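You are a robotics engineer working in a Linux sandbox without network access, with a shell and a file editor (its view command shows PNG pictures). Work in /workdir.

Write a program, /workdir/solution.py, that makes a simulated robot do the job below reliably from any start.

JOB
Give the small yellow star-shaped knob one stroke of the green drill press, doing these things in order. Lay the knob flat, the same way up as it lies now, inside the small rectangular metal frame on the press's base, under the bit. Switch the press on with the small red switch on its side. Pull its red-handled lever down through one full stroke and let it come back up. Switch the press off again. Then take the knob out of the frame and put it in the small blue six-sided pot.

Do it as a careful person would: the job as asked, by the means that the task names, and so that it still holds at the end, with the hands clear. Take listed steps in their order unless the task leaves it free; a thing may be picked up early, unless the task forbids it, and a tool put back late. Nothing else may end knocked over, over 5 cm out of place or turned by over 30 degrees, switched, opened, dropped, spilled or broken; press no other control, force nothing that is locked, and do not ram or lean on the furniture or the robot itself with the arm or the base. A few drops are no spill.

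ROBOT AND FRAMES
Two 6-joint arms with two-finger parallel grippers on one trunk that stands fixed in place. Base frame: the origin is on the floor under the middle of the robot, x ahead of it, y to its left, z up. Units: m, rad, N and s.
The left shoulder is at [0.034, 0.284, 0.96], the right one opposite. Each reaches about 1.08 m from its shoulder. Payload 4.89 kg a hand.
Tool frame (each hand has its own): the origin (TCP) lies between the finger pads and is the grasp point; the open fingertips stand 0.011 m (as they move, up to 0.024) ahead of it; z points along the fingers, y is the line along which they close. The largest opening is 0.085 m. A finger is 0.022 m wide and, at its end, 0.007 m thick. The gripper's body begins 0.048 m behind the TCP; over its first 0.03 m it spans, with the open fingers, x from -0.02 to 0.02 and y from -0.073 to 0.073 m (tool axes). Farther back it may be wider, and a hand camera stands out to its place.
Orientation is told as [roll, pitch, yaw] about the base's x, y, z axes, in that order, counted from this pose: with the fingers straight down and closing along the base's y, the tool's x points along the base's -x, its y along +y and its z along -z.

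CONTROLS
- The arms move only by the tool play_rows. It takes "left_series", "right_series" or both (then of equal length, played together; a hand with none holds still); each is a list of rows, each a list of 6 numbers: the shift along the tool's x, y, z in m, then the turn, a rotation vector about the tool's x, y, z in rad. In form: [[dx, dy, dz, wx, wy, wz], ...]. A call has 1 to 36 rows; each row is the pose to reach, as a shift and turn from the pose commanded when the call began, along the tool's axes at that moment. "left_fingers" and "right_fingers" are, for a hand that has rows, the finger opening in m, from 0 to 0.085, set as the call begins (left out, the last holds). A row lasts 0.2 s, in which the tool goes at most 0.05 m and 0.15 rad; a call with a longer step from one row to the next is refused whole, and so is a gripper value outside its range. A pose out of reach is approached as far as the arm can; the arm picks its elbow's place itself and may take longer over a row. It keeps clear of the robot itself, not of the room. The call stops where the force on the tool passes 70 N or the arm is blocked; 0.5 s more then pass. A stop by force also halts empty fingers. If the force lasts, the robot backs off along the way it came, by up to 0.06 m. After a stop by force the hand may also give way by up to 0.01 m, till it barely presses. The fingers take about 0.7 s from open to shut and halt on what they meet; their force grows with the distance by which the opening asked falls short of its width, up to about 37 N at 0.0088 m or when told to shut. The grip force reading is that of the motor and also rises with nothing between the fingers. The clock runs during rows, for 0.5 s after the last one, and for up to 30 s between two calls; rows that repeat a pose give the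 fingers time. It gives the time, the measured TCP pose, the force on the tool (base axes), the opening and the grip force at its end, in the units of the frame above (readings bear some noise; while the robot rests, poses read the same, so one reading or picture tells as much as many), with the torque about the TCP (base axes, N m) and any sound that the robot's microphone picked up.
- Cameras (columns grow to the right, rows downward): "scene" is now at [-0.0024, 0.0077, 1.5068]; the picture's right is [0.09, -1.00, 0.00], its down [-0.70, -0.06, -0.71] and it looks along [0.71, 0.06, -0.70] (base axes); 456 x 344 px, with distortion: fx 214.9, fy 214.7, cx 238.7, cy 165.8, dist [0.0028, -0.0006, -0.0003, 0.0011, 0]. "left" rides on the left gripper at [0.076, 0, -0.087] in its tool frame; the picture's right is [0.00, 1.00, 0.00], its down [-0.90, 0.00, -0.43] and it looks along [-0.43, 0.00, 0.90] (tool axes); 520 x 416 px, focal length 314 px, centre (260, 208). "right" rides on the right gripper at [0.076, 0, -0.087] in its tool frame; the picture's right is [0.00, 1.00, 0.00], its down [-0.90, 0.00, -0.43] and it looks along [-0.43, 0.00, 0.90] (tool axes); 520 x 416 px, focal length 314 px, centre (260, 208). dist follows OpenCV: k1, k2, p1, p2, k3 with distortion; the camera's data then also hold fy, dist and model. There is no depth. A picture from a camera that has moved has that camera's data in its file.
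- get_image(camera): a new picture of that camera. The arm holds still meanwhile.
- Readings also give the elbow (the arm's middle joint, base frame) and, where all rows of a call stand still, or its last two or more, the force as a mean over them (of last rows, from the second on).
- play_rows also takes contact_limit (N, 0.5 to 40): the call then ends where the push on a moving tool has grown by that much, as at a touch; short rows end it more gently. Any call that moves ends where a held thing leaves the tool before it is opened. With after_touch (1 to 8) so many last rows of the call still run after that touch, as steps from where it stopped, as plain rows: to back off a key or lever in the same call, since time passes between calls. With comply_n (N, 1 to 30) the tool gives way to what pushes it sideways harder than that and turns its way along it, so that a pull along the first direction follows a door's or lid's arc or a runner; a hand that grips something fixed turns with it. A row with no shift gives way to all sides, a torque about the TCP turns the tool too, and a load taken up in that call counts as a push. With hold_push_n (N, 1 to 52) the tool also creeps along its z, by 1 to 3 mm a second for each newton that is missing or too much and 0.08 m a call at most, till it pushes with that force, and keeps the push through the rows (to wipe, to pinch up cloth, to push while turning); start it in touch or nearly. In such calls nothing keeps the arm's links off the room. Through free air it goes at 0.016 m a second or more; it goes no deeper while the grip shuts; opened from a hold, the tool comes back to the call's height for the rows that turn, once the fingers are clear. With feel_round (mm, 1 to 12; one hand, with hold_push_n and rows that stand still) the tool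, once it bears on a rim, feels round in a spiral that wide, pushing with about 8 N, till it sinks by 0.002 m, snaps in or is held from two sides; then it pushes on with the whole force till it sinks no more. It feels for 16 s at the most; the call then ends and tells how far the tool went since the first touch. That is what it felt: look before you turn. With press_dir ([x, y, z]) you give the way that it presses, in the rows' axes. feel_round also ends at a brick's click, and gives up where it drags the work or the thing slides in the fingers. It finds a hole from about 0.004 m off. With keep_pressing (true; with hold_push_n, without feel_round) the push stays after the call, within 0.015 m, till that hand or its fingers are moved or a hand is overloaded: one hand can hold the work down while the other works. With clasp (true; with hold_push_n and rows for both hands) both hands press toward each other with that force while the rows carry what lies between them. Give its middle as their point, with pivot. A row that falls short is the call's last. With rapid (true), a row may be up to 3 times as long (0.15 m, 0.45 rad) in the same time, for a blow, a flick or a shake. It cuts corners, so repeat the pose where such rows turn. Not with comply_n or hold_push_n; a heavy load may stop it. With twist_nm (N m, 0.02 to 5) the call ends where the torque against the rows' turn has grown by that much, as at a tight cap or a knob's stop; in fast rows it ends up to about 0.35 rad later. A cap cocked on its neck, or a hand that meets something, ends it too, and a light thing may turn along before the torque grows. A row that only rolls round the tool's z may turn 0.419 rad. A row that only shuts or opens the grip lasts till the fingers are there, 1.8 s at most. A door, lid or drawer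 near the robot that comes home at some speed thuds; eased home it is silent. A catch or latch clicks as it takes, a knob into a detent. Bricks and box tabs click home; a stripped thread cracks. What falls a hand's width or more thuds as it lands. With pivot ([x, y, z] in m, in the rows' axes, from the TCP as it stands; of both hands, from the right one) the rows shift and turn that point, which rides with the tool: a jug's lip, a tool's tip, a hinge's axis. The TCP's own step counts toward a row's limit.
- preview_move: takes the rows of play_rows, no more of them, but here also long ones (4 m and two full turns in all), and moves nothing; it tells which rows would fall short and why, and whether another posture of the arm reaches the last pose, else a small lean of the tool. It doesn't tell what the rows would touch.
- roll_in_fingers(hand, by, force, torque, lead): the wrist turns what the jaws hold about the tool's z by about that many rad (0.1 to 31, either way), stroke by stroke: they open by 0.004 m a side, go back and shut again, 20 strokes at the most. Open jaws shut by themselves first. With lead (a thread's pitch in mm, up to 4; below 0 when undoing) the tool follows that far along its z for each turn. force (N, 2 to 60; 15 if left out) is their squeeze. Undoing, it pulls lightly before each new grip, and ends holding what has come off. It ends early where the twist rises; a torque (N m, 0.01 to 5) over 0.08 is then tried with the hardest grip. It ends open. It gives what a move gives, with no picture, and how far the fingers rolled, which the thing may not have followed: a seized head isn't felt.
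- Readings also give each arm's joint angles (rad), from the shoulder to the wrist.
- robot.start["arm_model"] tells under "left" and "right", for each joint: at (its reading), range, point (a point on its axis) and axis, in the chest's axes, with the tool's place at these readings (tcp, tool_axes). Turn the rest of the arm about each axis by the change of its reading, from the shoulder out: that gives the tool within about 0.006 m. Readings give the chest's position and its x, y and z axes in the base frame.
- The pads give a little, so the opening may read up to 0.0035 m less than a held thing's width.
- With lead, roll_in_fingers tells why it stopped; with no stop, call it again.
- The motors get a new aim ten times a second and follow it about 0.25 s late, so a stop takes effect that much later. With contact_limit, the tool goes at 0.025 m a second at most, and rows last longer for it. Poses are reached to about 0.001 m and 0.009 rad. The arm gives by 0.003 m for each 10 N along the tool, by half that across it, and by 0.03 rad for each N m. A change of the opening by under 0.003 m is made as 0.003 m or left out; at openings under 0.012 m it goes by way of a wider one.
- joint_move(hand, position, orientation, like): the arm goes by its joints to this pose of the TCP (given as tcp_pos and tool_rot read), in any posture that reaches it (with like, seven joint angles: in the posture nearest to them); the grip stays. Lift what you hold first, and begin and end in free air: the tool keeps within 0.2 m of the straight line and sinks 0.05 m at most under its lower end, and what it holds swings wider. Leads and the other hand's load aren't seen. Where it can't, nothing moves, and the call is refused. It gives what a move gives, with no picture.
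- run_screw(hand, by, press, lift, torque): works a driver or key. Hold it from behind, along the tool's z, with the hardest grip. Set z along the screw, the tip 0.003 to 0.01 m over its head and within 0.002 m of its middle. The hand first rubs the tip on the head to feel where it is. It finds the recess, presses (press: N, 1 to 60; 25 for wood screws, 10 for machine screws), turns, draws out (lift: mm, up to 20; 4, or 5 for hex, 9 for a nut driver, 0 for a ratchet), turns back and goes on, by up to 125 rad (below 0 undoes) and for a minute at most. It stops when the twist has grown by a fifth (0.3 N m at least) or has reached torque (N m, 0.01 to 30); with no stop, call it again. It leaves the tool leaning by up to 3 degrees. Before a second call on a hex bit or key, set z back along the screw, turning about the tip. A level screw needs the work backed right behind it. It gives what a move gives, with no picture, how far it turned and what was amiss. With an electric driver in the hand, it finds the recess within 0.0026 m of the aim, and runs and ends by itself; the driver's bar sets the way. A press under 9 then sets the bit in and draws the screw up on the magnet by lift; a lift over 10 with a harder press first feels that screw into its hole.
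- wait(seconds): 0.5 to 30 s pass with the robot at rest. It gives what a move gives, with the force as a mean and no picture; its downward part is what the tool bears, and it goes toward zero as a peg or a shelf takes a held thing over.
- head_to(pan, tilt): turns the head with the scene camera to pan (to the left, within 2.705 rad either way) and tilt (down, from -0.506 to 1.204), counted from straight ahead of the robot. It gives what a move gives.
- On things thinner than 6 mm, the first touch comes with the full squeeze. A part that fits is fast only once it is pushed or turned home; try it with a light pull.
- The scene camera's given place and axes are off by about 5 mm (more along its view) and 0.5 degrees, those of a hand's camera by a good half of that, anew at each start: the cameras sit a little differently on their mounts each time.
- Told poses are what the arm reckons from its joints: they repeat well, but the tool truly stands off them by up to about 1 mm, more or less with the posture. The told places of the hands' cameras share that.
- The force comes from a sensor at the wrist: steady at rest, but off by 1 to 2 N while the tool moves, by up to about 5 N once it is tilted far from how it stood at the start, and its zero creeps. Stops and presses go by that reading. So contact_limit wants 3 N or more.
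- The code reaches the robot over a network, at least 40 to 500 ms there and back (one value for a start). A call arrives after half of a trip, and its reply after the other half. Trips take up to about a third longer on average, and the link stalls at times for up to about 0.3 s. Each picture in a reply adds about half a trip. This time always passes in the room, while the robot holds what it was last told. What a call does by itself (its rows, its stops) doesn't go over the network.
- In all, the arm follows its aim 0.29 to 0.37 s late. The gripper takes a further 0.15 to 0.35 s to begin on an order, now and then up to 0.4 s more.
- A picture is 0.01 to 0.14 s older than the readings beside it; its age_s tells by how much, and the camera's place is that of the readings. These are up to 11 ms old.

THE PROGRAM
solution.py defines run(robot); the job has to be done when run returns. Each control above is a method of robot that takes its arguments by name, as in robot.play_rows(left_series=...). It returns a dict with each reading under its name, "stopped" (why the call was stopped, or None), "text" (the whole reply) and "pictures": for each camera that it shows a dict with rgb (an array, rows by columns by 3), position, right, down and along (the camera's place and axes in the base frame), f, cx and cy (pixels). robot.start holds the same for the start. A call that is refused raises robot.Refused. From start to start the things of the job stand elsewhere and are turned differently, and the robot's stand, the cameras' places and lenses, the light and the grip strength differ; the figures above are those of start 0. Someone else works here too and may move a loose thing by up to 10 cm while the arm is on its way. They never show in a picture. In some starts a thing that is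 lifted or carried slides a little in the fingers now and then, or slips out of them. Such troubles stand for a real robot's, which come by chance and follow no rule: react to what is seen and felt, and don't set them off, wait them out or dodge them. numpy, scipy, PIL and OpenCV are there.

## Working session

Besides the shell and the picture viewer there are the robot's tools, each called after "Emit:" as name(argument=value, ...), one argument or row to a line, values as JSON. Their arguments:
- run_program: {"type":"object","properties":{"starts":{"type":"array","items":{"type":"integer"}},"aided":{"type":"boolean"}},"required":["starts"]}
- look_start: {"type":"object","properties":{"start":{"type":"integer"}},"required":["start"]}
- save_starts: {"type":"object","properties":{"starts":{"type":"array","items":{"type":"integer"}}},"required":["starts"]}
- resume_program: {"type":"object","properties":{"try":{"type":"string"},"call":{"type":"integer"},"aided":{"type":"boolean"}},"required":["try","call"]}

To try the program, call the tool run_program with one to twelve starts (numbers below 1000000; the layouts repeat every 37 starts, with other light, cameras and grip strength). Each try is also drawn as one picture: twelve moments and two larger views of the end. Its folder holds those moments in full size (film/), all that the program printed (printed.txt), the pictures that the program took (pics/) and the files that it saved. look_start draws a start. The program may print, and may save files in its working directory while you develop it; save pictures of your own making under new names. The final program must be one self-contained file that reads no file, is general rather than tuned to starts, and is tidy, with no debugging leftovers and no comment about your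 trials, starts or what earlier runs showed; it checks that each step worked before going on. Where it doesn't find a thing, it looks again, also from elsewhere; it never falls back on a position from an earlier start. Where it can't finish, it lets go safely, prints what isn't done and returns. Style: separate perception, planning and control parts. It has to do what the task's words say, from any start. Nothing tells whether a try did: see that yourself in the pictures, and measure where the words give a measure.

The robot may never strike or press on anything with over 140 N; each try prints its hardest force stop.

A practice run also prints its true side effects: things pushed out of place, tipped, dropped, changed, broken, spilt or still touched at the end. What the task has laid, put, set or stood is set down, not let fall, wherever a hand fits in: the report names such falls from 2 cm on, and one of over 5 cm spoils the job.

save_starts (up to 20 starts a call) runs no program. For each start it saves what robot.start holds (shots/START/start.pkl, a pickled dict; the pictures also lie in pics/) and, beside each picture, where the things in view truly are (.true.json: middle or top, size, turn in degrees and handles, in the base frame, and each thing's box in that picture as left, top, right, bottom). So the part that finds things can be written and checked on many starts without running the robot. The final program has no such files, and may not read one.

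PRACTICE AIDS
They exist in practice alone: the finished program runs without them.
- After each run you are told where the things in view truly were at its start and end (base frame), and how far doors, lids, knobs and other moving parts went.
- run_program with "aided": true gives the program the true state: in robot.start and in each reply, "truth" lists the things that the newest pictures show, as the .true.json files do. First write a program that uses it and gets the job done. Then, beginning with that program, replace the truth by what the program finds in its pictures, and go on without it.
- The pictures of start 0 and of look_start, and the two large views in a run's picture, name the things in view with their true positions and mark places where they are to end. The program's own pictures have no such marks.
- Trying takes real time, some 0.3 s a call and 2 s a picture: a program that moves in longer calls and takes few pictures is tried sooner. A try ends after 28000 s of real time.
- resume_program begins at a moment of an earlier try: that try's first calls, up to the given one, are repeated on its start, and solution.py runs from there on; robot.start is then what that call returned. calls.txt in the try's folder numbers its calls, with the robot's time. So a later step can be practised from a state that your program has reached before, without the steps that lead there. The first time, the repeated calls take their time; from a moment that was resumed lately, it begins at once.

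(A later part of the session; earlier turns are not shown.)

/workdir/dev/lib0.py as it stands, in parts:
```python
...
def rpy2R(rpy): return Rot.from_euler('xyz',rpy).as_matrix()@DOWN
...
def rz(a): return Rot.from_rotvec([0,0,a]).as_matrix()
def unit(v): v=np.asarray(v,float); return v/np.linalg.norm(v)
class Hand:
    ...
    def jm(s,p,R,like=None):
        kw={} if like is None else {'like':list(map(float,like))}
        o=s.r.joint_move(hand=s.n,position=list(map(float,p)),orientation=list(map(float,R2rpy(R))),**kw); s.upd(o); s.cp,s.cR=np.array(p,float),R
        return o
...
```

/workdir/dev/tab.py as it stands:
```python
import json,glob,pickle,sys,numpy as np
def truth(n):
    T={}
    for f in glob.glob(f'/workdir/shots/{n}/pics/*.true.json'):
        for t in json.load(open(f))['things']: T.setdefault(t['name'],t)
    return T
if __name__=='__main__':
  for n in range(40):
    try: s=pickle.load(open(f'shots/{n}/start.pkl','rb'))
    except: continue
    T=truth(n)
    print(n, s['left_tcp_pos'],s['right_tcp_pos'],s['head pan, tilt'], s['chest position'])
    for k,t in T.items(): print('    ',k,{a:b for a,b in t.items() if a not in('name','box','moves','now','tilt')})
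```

View /workdir/dev/m.png

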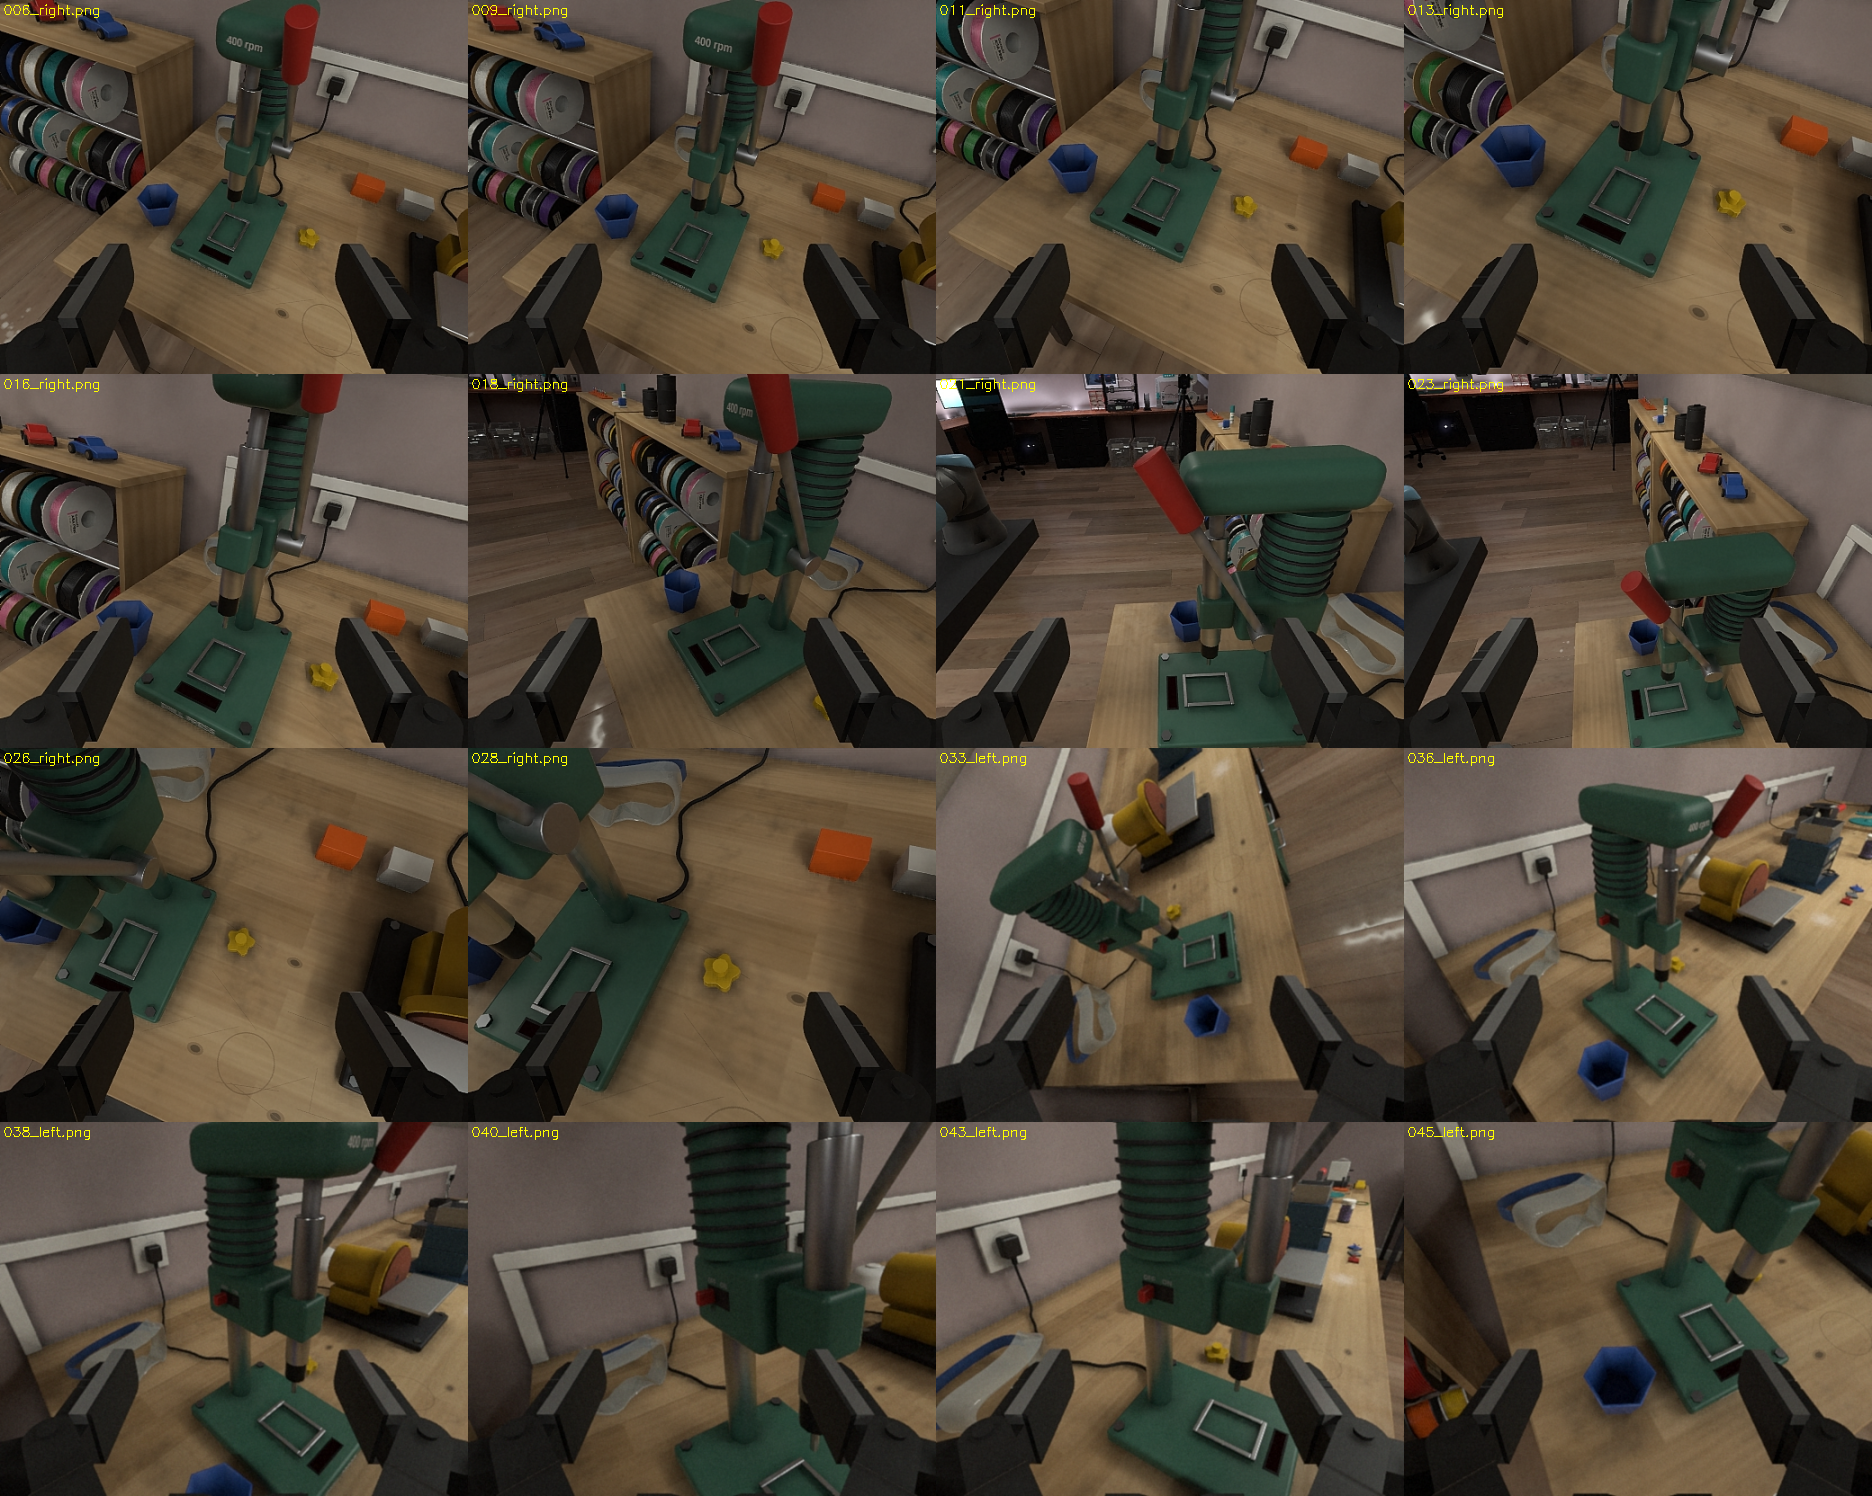

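```bash
cd /workdir; cat > dev/vis.py <<'E'
import json,cv2,numpy as np
from lib0 import *
class Pic:
    def __init__(s,f,frame=None):
        s.im=cv2.imread(f); d=json.load(open(f.replace('.png','.json'))); s.d=d
        s.p=np.array(d['position']); R=np.array([d['right'],d['down'],d['along']]).T
        u,_,v=np.linalg.svd(R); s.R=u@v
        s.f,s.cx,s.cy=d['f'],d['cx'],d['cy']
        if frame is not None:
            o,yaw=frame; A=rz(yaw); s.p=A.T@(s.p-np.array(o)); s.R=A.T@s.R
    def proj(s,X):
        c=(np.atleast_2d(X)-s.p)@s.R; return np.c_[s.f*c[:,0]/c[:,2]+s.cx,s.f*c[:,1]/c[:,2]+s.cy]
    def ray(s,u,v): return unit(s.R@[(u-s.cx)/s.f,(v-s.cy)/s.f,1])
    def onz(s,u,v,z): d=s.ray(u,v); return s.p+d*(z-s.p[2])/d[2]
    def ony(s,u,v,y): d=s.ray(u,v); return s.p+d*(y-s.p[1])/d[1]
    def crop(s,c,half,out=600,lines=(),gain=1.0,grid=True):
        u,v=s.proj(c)[0] if len(c)==3 else c
        u0,v0=int(u-half),int(v-half); k=out/(2*half)
        M=np.array([[k,0,-k*u0],[0,k,-k*v0]],float)
        im=cv2.warpAffine(s.im,M,(out,out),flags=cv2.INTER_CUBIC); im=np.clip(im*gain,0,255).astype(np.uint8)
        for L in lines:
            q=(s.proj(L)-.5-[u0,v0])*k
            cv2.polylines(im,[np.int32(q*16)],False,(255,0,255),1,cv2.LINE_AA,4)
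        if grid:
          st=10 if half<=60 else 20 if half<130 else 50
          for a in range((u0//st+1)*st,u0+2*half,st): x=int((a-u0)*k); cv2.line(im,(x,0),(x,8),(0,255,255)); cv2.putText(im,str(a),(x-10,20),0,0.35,(0,255,255))
          for a in range((v0//st+1)*st,v0+2*half,st): x=int((a-v0)*k); cv2.line(im,(0,x),(8,x),(0,255,255)); cv2.putText(im,str(a),(9,x+4),0,0.35,(0,255,255))
        return im
def tri(obs):
    A=np.zeros((3,3));b=np.zeros(3)
    for p,u,v in obs:
        d=p.ray(u,v);M=np.eye(3)-np.outer(d,d);A+=M;b+=M@p.p
    return np.linalg.solve(A,b)
def box(lo,hi):
    x0,y0,z0=lo;x1,y1,z1=hi
    L=[np.array([[x0,y0,z],[x1,y0,z],[x1,y1,z],[x0,y1,z],[x0,y0,z]]) for z in (z0,z1)]
    return L+[np.array([[x,y,z0],[x,y,z1]]) for x in(x0,x1) for y in (y0,y1)]
def circ(c,r,n=48,ax=(0,0,1)):
    ax=unit(ax);a=unit(np.cross(ax,[1,0.1,0.01]));b=np.cross(ax,a);t=np.linspace(0,2*np.pi,n)[:,None]
    return np.array(c)+r*(np.cos(t)*a+np.sin(t)*b)
def cyl(a,b,r):
    a=np.array(a,float);b=np.array(b,float);return [circ(a,r,ax=b-a),circ(b,r,ax=b-a)]
def sheet(ims,cols,f='/workdir/dev/m.png'):
    ims=list(ims)
    while len(ims)%cols: ims.append(ims[0]*0)
    cv2.imwrite(f,np.vstack([np.hstack(ims[i:i+cols]) for i in range(0,len(ims),cols)]))
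E
cd dev; python3 - <<'E'
from vis import *
F=((0.635,-0.03,0.76),0)
g=lambda n:Pic(f'../runs/003_start35/pics/{n}.png',F)
k=(0.07,-0.133,-0.008)
sheet([g('028_right').crop(k,30,gain=1.4),g('016_right').crop(k,30,gain=1.4),g('028_right').crop((0,0,0),60,gain=1.6),g('016_right').crop((0,0,0),60,gain=1.6),g('043_left').crop((0,0,0.02),70,gain=1.6),g('043_left').crop((0.08,0.04,0.175),50,gain=1.8)],3)
E
```

```text
(no output)
```

View /workdir/dev/m.png

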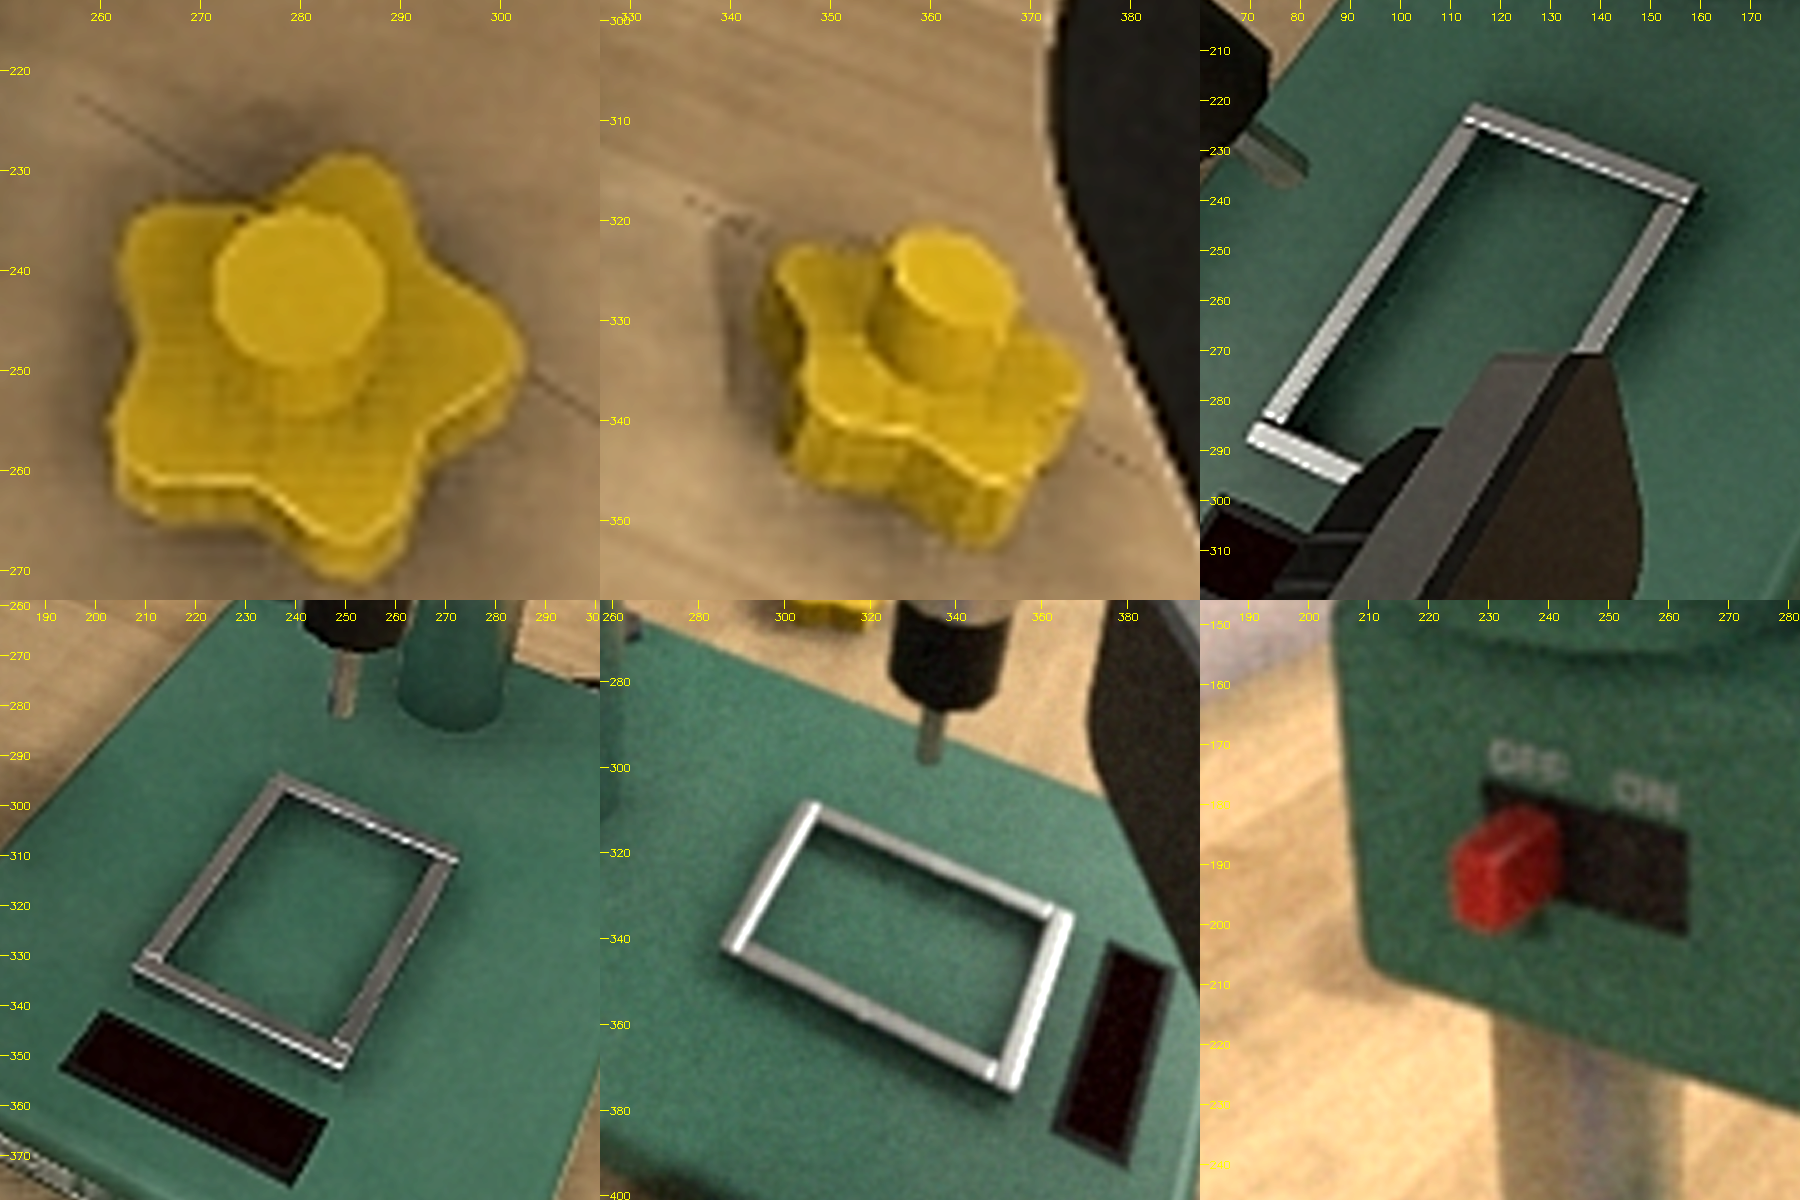

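```bash
cd /workdir/dev; python3 - <<'E'
from vis import *
F=((0.635,-0.03,0.76),0)
g=lambda n:Pic(f'../runs/003_start35/pics/{n}.png',F)
np.set_printoptions(precision=4,suppress=True)
a,b,c=g('028_right'),g('016_right'),g('043_left')
print('hub top',tri([(a,280,241.7),(b,362.5,326)]))
print('frame far-left',tri([(a,114.5,220.5),(b,236.5,293)]))
print('frame far-right',tri([(a,160,237),(b,273,310.5)]))
print('frame near-left',tri([(a,69.5,287),(b,207.5,332)]))
print('bit',tri([(a,80,235),(b,249.5,281)]))
for n,p in [('l',c)]:
    for uv in [(305,307.5),(367.5,334.5),(353,375),(286,340.5)]: print(c.onz(*uv,0.004))
for uv in [(236.5,293),(273,310.5),(250,352),(207.5,332)]: print(b.onz(*uv,0.004))
for uv in [(201,341),(246,363),(239.5,376),(193,352)]: print('disp',b.onz(*uv,0.0))
print('hub r',np.linalg.norm(a.onz(271.4,241.7,0.004)-a.onz(288.7,241.7,0.004))/2)
for uv in [(302.3,248),(286,228.3),(262.5,235),(262,259),(286.5,267.3),(276,261.3),(291.3,256),(291.5,239)]: v=a.onz(*uv,-0.008); print(v, np.linalg.norm(v[:2]-[0.07,-0.133]))
def model():
    L=box((-0.035,-0.025,0),(0.035,0.025,0.004))+box((-0.031,-0.021,0),(0.031,0.021,0.004))
    L+=box((-0.075,-0.065,-0.02),(0.11,0.065,0))
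    L+=cyl((0.08,0,0),(0.08,0,0.15),0.014)
    L+=cyl((0,0,0.07),(0,0,0.085),0.002)+cyl((0,0,0.085),(0,0,0.11),0.011)+cyl((0,0,0.11),(0,0,0.26),0.013)
    L+=box((-0.02,-0.02,0.155),(0.03,0.02,0.195))+box((0.03,-0.032,0.145),(0.11,0.032,0.205))
    L+=cyl((0.085,0,0.2),(0.085,0,0.29),0.034)+box((-0.025,-0.03,0.29),(0.12,0.03,0.33))
    d=np.array([-0.09,0,0.157]);d=unit(d);pv=np.array([0.045,-0.05,0.175])
    L+=cyl(pv+d*0.15,pv+d*0.21,0.012)+[np.array([pv,pv+d*0.21])]
    return L
L=model()
sheet([g(n).crop((260,208),210,lines=L,gain=1.5,grid=True) for n in ['006_right','016_right','021_right','018_right','036_left','043_left']],3)
E
```

```text
hub top [ 0.0667 -0.135   0.0028]
frame far-left [0.0312 0.0237 0.0071]
frame far-right [ 0.0319 -0.0271  0.0036]
frame near-left [-0.0385  0.0248  0.0054]
bit [-0.0037 -0.0023  0.0651]
[ 0.0369 -0.031   0.004 ]
[-0.0353 -0.0306  0.004 ]
[-0.0345  0.0211  0.004 ]
[0.0368 0.0194 0.004 ]
[0.0334 0.024  0.004 ]
[ 0.0299 -0.0286  0.004 ]
[-0.0382 -0.0278  0.004 ]
[-0.0383  0.0242  0.004 ]
disp [-0.0489  0.0256  0.    ]
disp [-0.0491 -0.0287  0.    ]
disp [-0.0652 -0.0291  0.    ]
disp [-0.0645  0.0255  0.    ]
hub r 0.00790866939747957
[ 0.0728 -0.1541 -0.008 ] 0.02124022566815713
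[ 0.087  -0.1329 -0.008 ] 0.01701644447609432
[ 0.0725 -0.1138 -0.008 ] 0.01934984012096625
[ 0.0495 -0.1223 -0.008 ] 0.023105699978565094
[ 0.0498 -0.1463 -0.008 ] 0.0241776806595779
[ 0.0519 -0.1353 -0.008 ] 0.01822982190941221
[ 0.0617 -0.1469 -0.008 ] 0.016214130187990405
[ 0.0781 -0.1416 -0.008 ] 0.01176789500144295
```

View /workdir/dev/m.png

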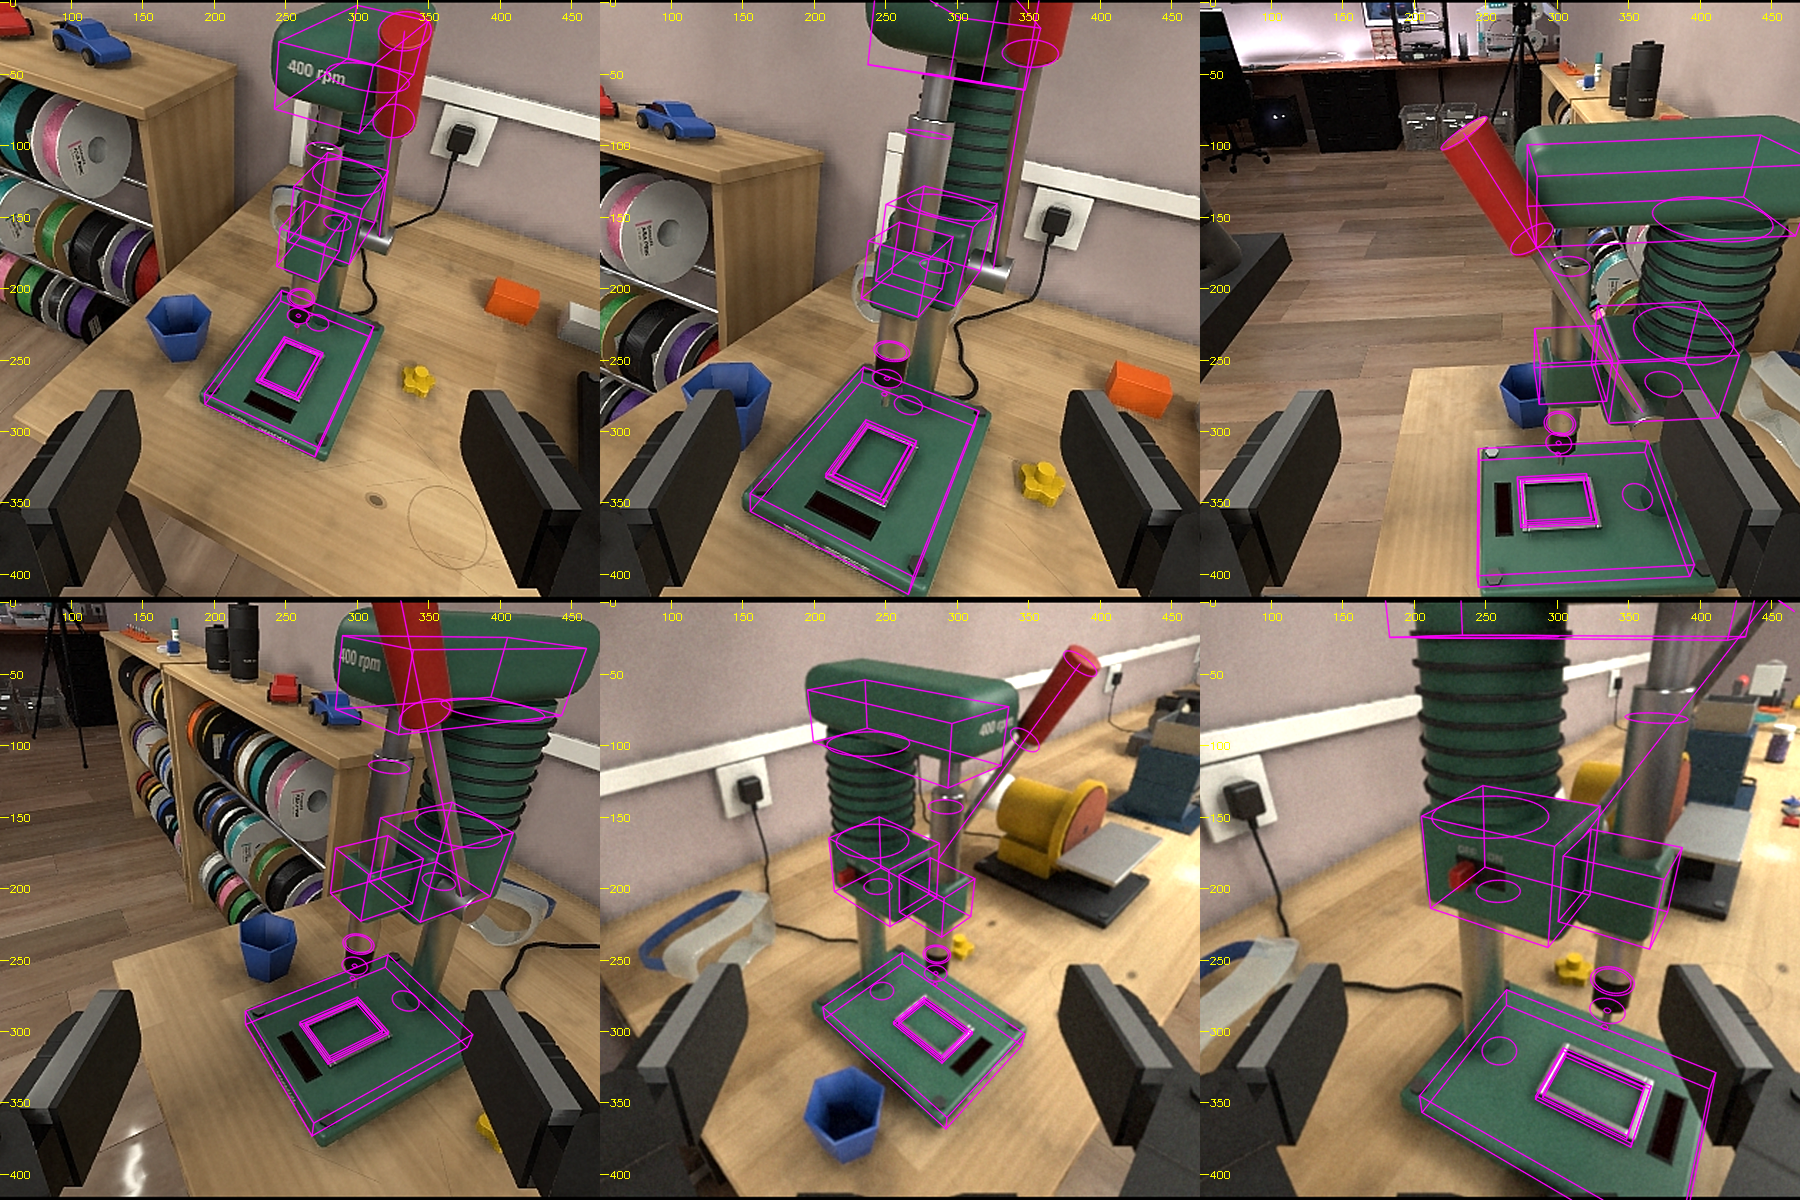

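```bash
cd /workdir; ls runs/003_start35/film; python3 - <<'E'
import sys; sys.path.insert(0,'dev')
from lib0 import *
np.set_printoptions(precision=4,suppress=True,linewidth=200)
for n in range(0,8):
    s=pickle.load(open(f'shots/{n}/start.pkl','rb'))
    for h in('left','right'):
        p=s['pictures'][h];R=rpy2R(s[h+'_tool_rot']);t=np.array(s[h+'_tcp_pos'])
        print(n,h,R.T@(p['position']-t),R.T@p['right'],R.T@p['along'],p['f'],p['cx'],p['cy'],p['rgb'].shape,p.get('dist'))
    p=s['pictures']['scene'];print(p['position'],p['f'],p['cx'],p['cy'],p.get('dist'),p['rgb'].shape,s['head pan, tilt'])
E
```

```text
00_0s.png
01_5s.png
02_10s.png
03_10s.png
04_16s.png
05_21s.png
06_27s.png
07_35s.png
08_41s.png
09_41s.png
10_48s.png
11_51s.png
0 left [ 0.0763 -0.0001 -0.0867] [-0.0007  1.      0.0005] [-0.429  -0.0008  0.9033] 314.2 260.0 208.0 (416, 520, 3) None
0 right [ 0.0772  0.0008 -0.087 ] [-0.0008  1.     -0.0006] [-0.4286  0.0002  0.9035] 314.2 260.0 208.0 (416, 520, 3) None
[-0.0024  0.0077  1.5068] 214.9 238.7 165.8 [ 0.0028 -0.0006 -0.0003  0.0011  0.    ] (344, 456, 3) [0.091, 0.782]
1 left [ 0.0764 -0.0001 -0.0862] [ 0.0003  1.     -0.0005] [-0.4313  0.0005  0.9022] 314.2 260.0 208.0 (416, 520, 3) None
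1 right [ 0.0772  0.001  -0.0873] [-0.0003  1.      0.0002] [-0.4317 -0.0004  0.9021] 314.2 260.0 208.0 (416, 520, 3) None
[-0.0121 -0.0254  1.4978] 181.4 238.7 165.8 [ 0.0028 -0.0006 -0.0003  0.0011  0.    ] (344, 456, 3) [-0.332, 0.894]
2 left [ 0.0763  0.     -0.0867] [0.0008 1.     0.0005] [-0.4306 -0.0001  0.9026] 314.2 260.0 208.0 (416, 520, 3) None
2 right [ 0.0772 -0.0004 -0.0868] [ 0.0005  1.     -0.0001] [-0.4315  0.0003  0.9021] 314.2 260.0 208.0 (416, 520, 3) None
[-0.0027  0.016   1.5083] 248.0 238.7 165.8 [ 0.0028 -0.0006 -0.0003  0.0011  0.    ] (344, 456, 3) [0.188, 0.764]
3 left [ 0.0764 -0.0004 -0.0867] [ 0.0016  1.     -0.0001] [-0.4292  0.0008  0.9032] 314.2 260.0 208.0 (416, 520, 3) None
3 right [ 0.0754  0.     -0.0868] [ 0.0007  1.     -0.0003] [-0.4304  0.0007  0.9026] 314.2 260.0 208.0 (416, 520, 3) None
[-0.0036 -0.0034  1.5043] 201.8 238.7 165.8 [ 0.0028 -0.0006 -0.0003  0.0011  0.    ] (344, 456, 3) [-0.042, 0.812]
4 left [ 0.0761  0.0001 -0.0866] [-0.0004  1.      0.0006] [-0.4301 -0.0007  0.9028] 314.2 260.0 208.0 (416, 520, 3) None
4 right [ 0.0774 -0.0003 -0.087 ] [-0.0006  1.      0.0005] [-0.4307 -0.0007  0.9024] 314.2 260.0 208.0 (416, 520, 3) None
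[-0.0111 -0.011   1.4945] 222.0 238.7 165.8 [ 0.0028 -0.0006 -0.0003  0.0011  0.    ] (344, 456, 3) [-0.145, 0.935]
5 left [ 0.076  -0.0002 -0.0869] [0.0005 1.     0.0002] [-0.4314  0.      0.9021] 314.2 260.0 208.0 (416, 520, 3) None
5 right [ 0.0771 -0.0008 -0.087 ] [0.0013 1.     0.0002] [-0.4318  0.0004  0.9019] 314.2 260.0 208.0 (416, 520, 3) None
[-0.0073  0.0112  1.4996] 245.7 238.7 165.8 [ 0.0028 -0.0006 -0.0003  0.0011  0.    ] (344, 456, 3) [0.141, 0.869]
6 left [ 0.0762 -0.0003 -0.0868] [-0.0016  1.     -0.001 ] [-0.4297  0.0002  0.903 ] 314.2 260.0 208.0 (416, 520, 3) None
6 right [ 0.0781 -0.0005 -0.087 ] [ 0.0003  1.     -0.0009] [-0.4304  0.0009  0.9026] 314.2 260.0 208.0 (416, 520, 3) None
[0.007  0.0011 1.5279] 207.5 238.7 165.8 [ 0.0028 -0.0006 -0.0003  0.0011  0.    ] (344, 456, 3) [0.012, 0.545]
7 left [ 0.0764 -0.0001 -0.0867] [ 0.0002  1.     -0.0002] [-0.4301  0.0003  0.9027] 314.2 260.0 208.0 (416, 520, 3) None
7 right [ 0.076   0.0011 -0.0869] [-0.0015  1.     -0.0011] [-0.4308  0.0004  0.9024] 314.2 260.0 208.0 (416, 520, 3) None
[-0.0044  0.0195  1.5066] 205.5 238.7 165.8 [ 0.0028 -0.0006 -0.0003  0.0011  0.    ] (344, 456, 3) [0.236, 0.785]
```

View /workdir/runs/003_start35/film.png

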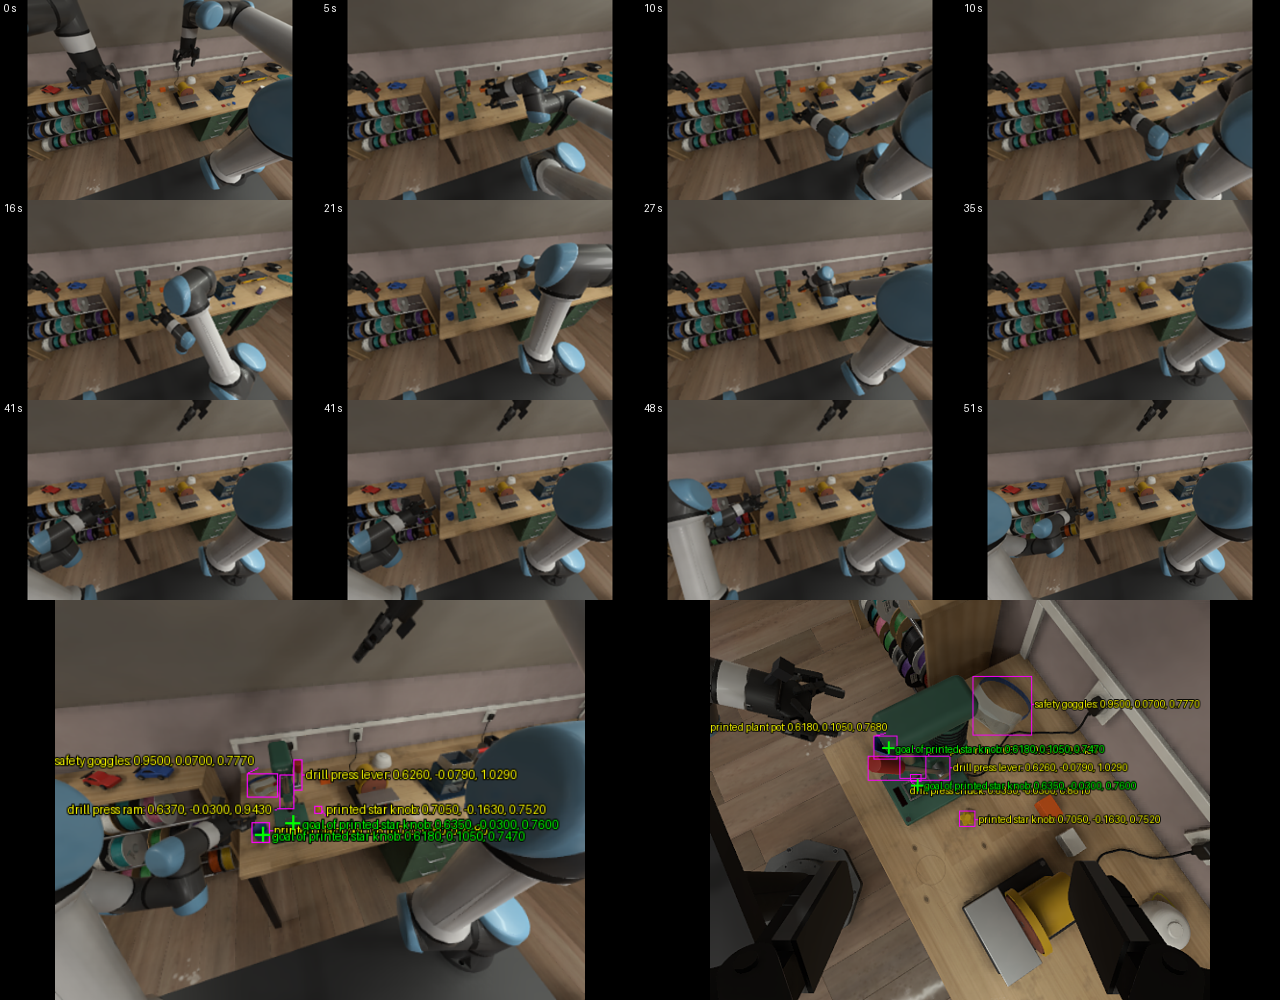

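```bash
cd /workdir/dev; python3 - <<'E'
from vis import *
from tab import truth
def frame(n):
    j=truth(n)['drill press jig']; return (j['top'],np.radians(j['yaw']+90))
ims=[]
for n in (16,28,6,11):
    p=Pic(f'../shots/{n}/pics/000_scene.png',frame(n)); print(n,p.p)
    im=cv2.resize(p.im,None,fx=2,fy=2,interpolation=cv2.INTER_CUBIC); im=np.clip(im*1.4,0,255).astype(np.uint8)
    L=box((-0.175,-1.5,-0.02),(0.48,0.24,-0.02))+box((0.5,-1.5,-0.76),(0.5,1.5,0.25))+box((0.2,0.3,-0.76),(0.5,1.1,0.15))+box((-0.05,-0.48,-0.02),(0.2,-0.32,0.15))
    for l in L:
        l=np.vstack([np.linspace(a,b,30) for a,b in zip(l[:-1],l[1:])]); l=l[((l-p.p)@p.R)[:,2]>0.05]
        cv2.polylines(im,[np.int32(p.proj(l)*2)],False,(255,0,255),1)
    ims.append(im)
sheet(ims,2)
E
```

```text
16 [-0.4    -0.0329  0.7304]
28 [-0.8307  0.1139  0.7642]
6 [-0.52955227  0.47595357  0.7679    ]
11 [-0.52071343  0.63413336  0.7731    ]
```

View /workdir/dev/m.png

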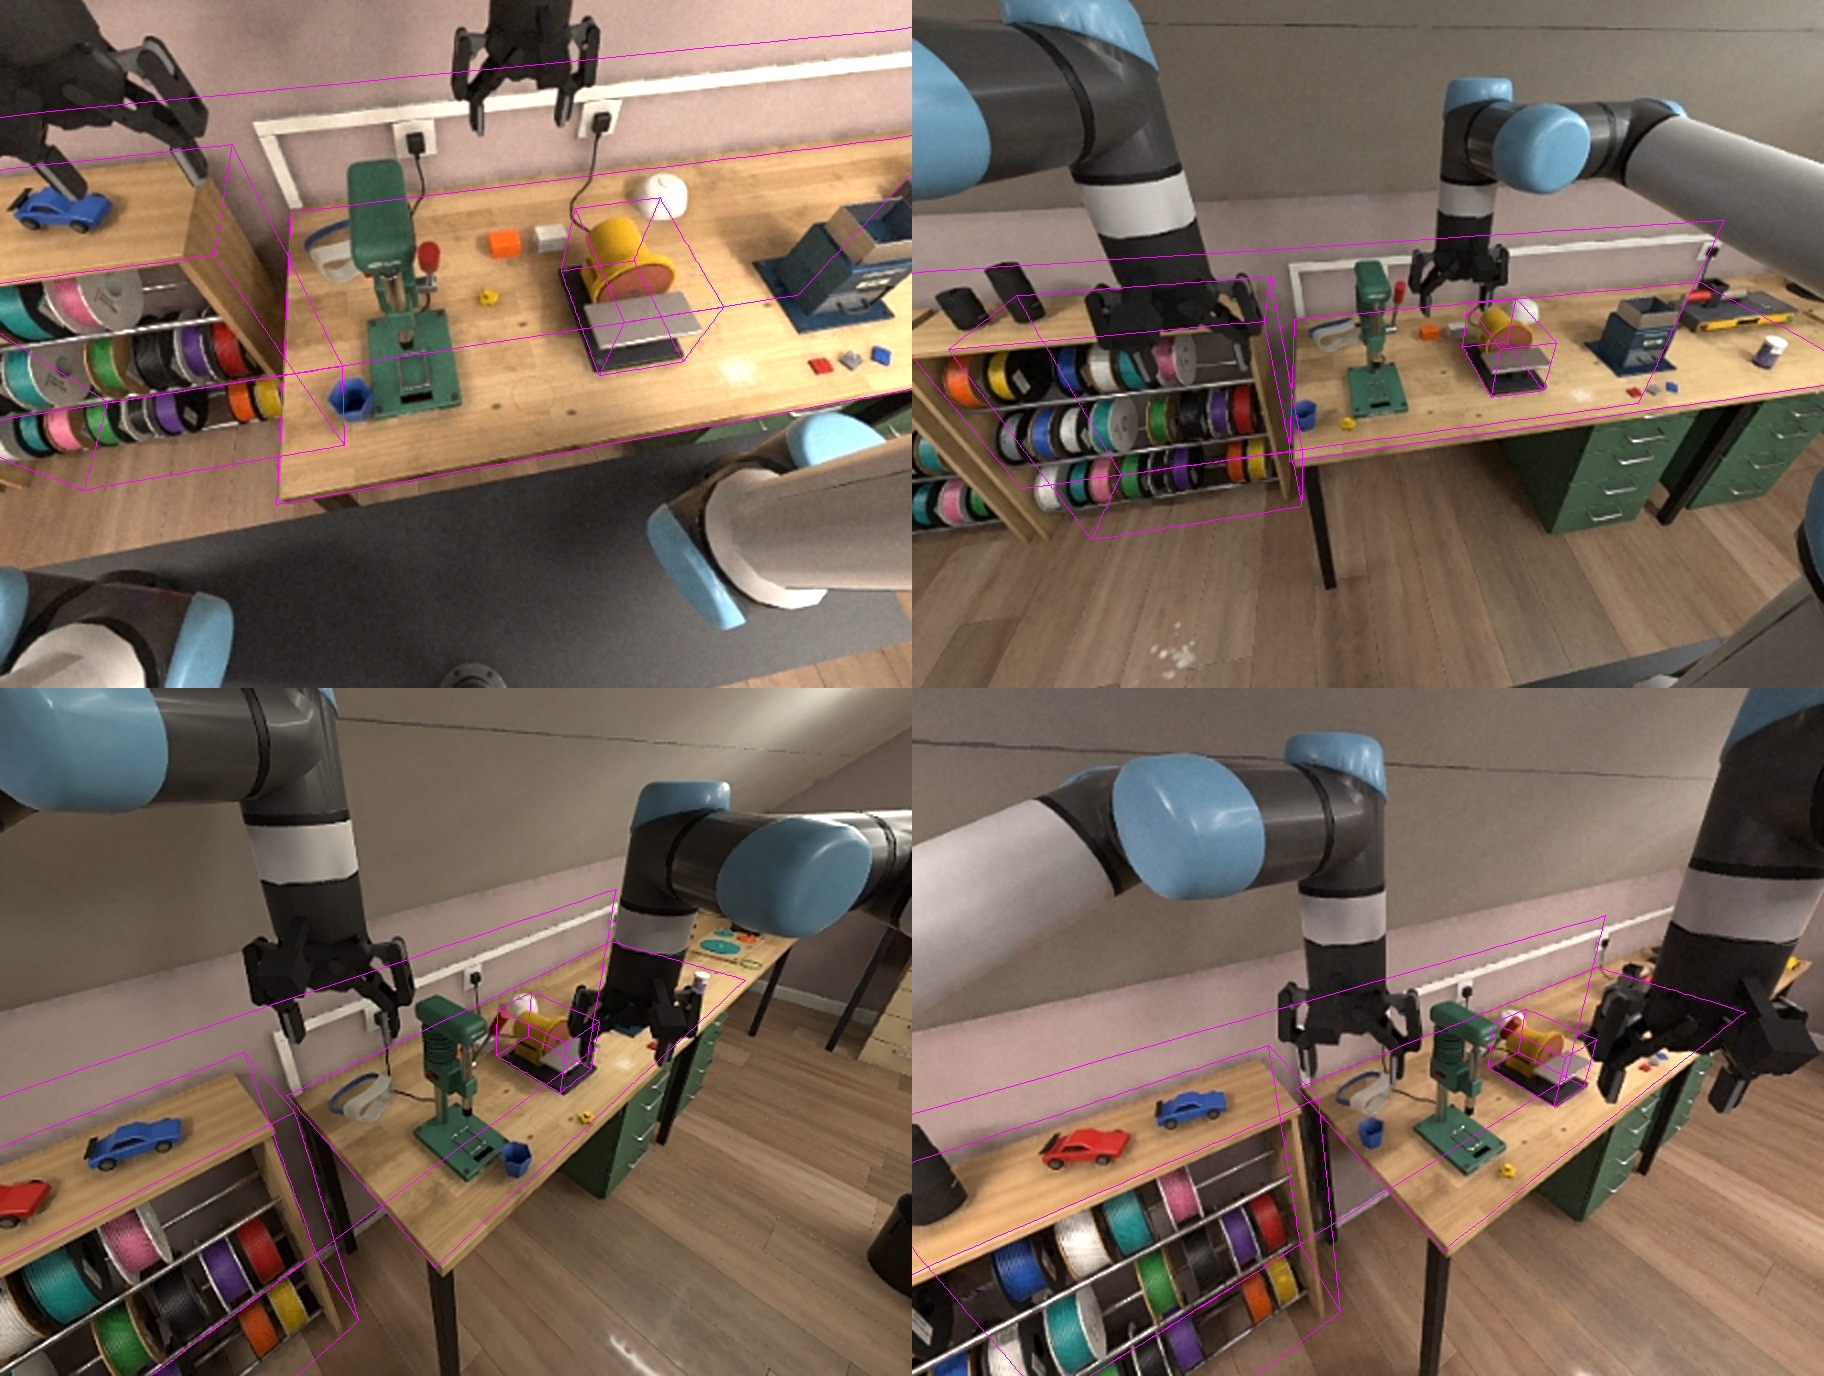

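```bash
cd /workdir/dev; python3 - <<'E'
from vis import *
from tab import truth
np.set_printoptions(precision=3,suppress=True,linewidth=200)
def frame(n):
    j=truth(n)['drill press jig']; return (j['top'],np.radians(j['yaw']+90))
P={n:Pic(f'../shots/{n}/pics/000_scene.png',frame(n)) for n in (16,28,6,11)}
off={16:(0,0),28:(912,0),6:(0,688),11:(912,688)}
def line(obs):
    A=np.zeros((2,2));b=np.zeros(2)
    for n,u,v in obs:
        p=P[n];d=p.ray((u-off[n][0])/2,(v-off[n][1])/2)[[0,2]];d=unit(d);M=np.eye(2)-np.outer(d,d);A+=M;b+=M@p.p[[0,2]]
        print(n,p.p[[0,2]],np.degrees(np.arctan2(d[1],d[0])))
    return np.linalg.solve(A,b)
print('seam',line([(28,1300,25),(28,1800,30),(6,400,724),(6,700,752),(11,1000,748),(11,1600,780)]))
print('knee',line([(28,950,212),(28,1350,197),(6,50,1040),(6,500,897),(11,950,1022),(11,1500,903)]))
print('wall/bench',line([(16,330,203),(16,800,148),(28,1330,316),(6,330,1080),(11,1350,1066)]))
for u,v in [(163,160),(183,258)]: print('shelf',[P[16].onz(u/2,v/2,z) for z in(0.1,0.14)])
print(tri([(P[16],183/2,258/2),(P[6],275/2,(1130-688)/2),(P[11],(1293-912)/2,(1120-688)/2)]))
print('bench corner',P[16].onz(280/2,496/2,-0.02),P[6].onz(440/2,(1268-688)/2,-0.02))
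print('sander table',tri([(P[16],590/2,347/2),(P[28],(1494-912)/2,370/2)]), tri([(P[16],703/2,331/2),(P[28],(1551-912)/2,363/2)]))
print('sander base',P[16].onz(593/2,374/2,-0.02),P[16].onz(559/2,278/2,-0.02),P[16].onz(686/2,360/2,-0.02))
print('orange',P[16].onz(504/2,245/2,-0.005),P[16].onz(550/2,240/2,-0.005),'goggles',P[16].onz(330/2,255/2,0.0))
# robot plate
p=Pic('../shots/16/pics/000_scene.png')
for u,v in [(100,545),(500,478),(800,430),(600,685),(900,645),(470,670)]: print([p.onz(u/2,v/2,z) for z in (0.797,)])
E
```

```text
28 [-0.831  0.764] 3.9840819223527784
28 [-0.831  0.764] 4.2731462802298905
6 [-0.53   0.768] 5.194185443507097
6 [-0.53   0.768] 4.0529633560309115
11 [-0.521  0.773] 4.06741524683837
11 [-0.521  0.773] 3.6800552528668526
seam [-0.287  0.793]
28 [-0.831  0.764] -14.388087448524889
28 [-0.831  0.764] -14.835445721346176
6 [-0.53   0.768] -23.089036491774557
6 [-0.53   0.768] -21.200173640541518
11 [-0.521  0.773] -19.515376550368
11 [-0.521  0.773] -18.816333250987956
knee [0.053 0.546]
16 [-0.4   0.73] -39.929751466334224
16 [-0.4   0.73] -40.19082919525739
28 [-0.831  0.764] -30.888486818001763
6 [-0.53   0.768] -38.542850785425635
11 [-0.521  0.773] -38.25488996187927
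wall/bench [ 0.503 -0.036]
shelf [array([0.55 , 0.468, 0.1  ]), array([0.49 , 0.436, 0.14 ])]
shelf [array([0.255, 0.383, 0.1  ]), array([0.214, 0.356, 0.14 ])]
[0.212 0.357 0.124]
bench corner [-0.162  0.236 -0.02 ] [-0.183  0.234 -0.02 ]
sander table [-0.049 -0.297  0.083] [-0.047 -0.48   0.079]
sander base [-0.044 -0.31  -0.02 ] [ 0.183 -0.311 -0.02 ] [-0.047 -0.487 -0.02 ]
orange [ 0.28  -0.215 -0.005] [ 0.276 -0.315 -0.005] goggles [0.313 0.149 0.   ]
[array([0.182, 0.473, 0.797])]
[array([ 0.173, -0.081,  0.797])]
[array([ 0.162, -0.554,  0.797])]
[array([-0.086, -0.147,  0.797])]
[array([-0.115, -0.522,  0.797])]
[array([-0.044,  0.001,  0.797])]
```

```bash
cd /workdir/dev; python3 - <<'E'
from vis import *
from tab import truth
np.set_printoptions(precision=3,suppress=True,linewidth=200)
def frame(n):
    j=truth(n)['drill press jig']; return (j['top'],np.radians(j['yaw']+90))
P=[Pic(f'../shots/{n}/pics/000_scene.png',frame(n)) for n in (6,14,32)]
sheet([p.crop((356,100),100,gain=2.0) for p in P],3)
E
cd ..; cat > solution.py <<'E'
def run(robot):
    print(robot.start['text'])
    r=robot.head_to(pan=0.0,tilt=-0.1); robot.get_image(camera='scene')
    r=robot.head_to(pan=-1.2,tilt=0.1); robot.get_image(camera='scene')
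    r=robot.head_to(pan=1.2,tilt=0.1); robot.get_image(camera='scene')
    r=robot.head_to(pan=0.0,tilt=1.2); robot.get_image(camera='scene')
    import os,sys; print(os.getcwd(),os.listdir('.'),os.path.exists('/workdir/dev/lib0.py'),sys.version, os.cpu_count())
    print([a for a in dir(robot) if not a.startswith('_')])
E
```

```text
(no output)
```

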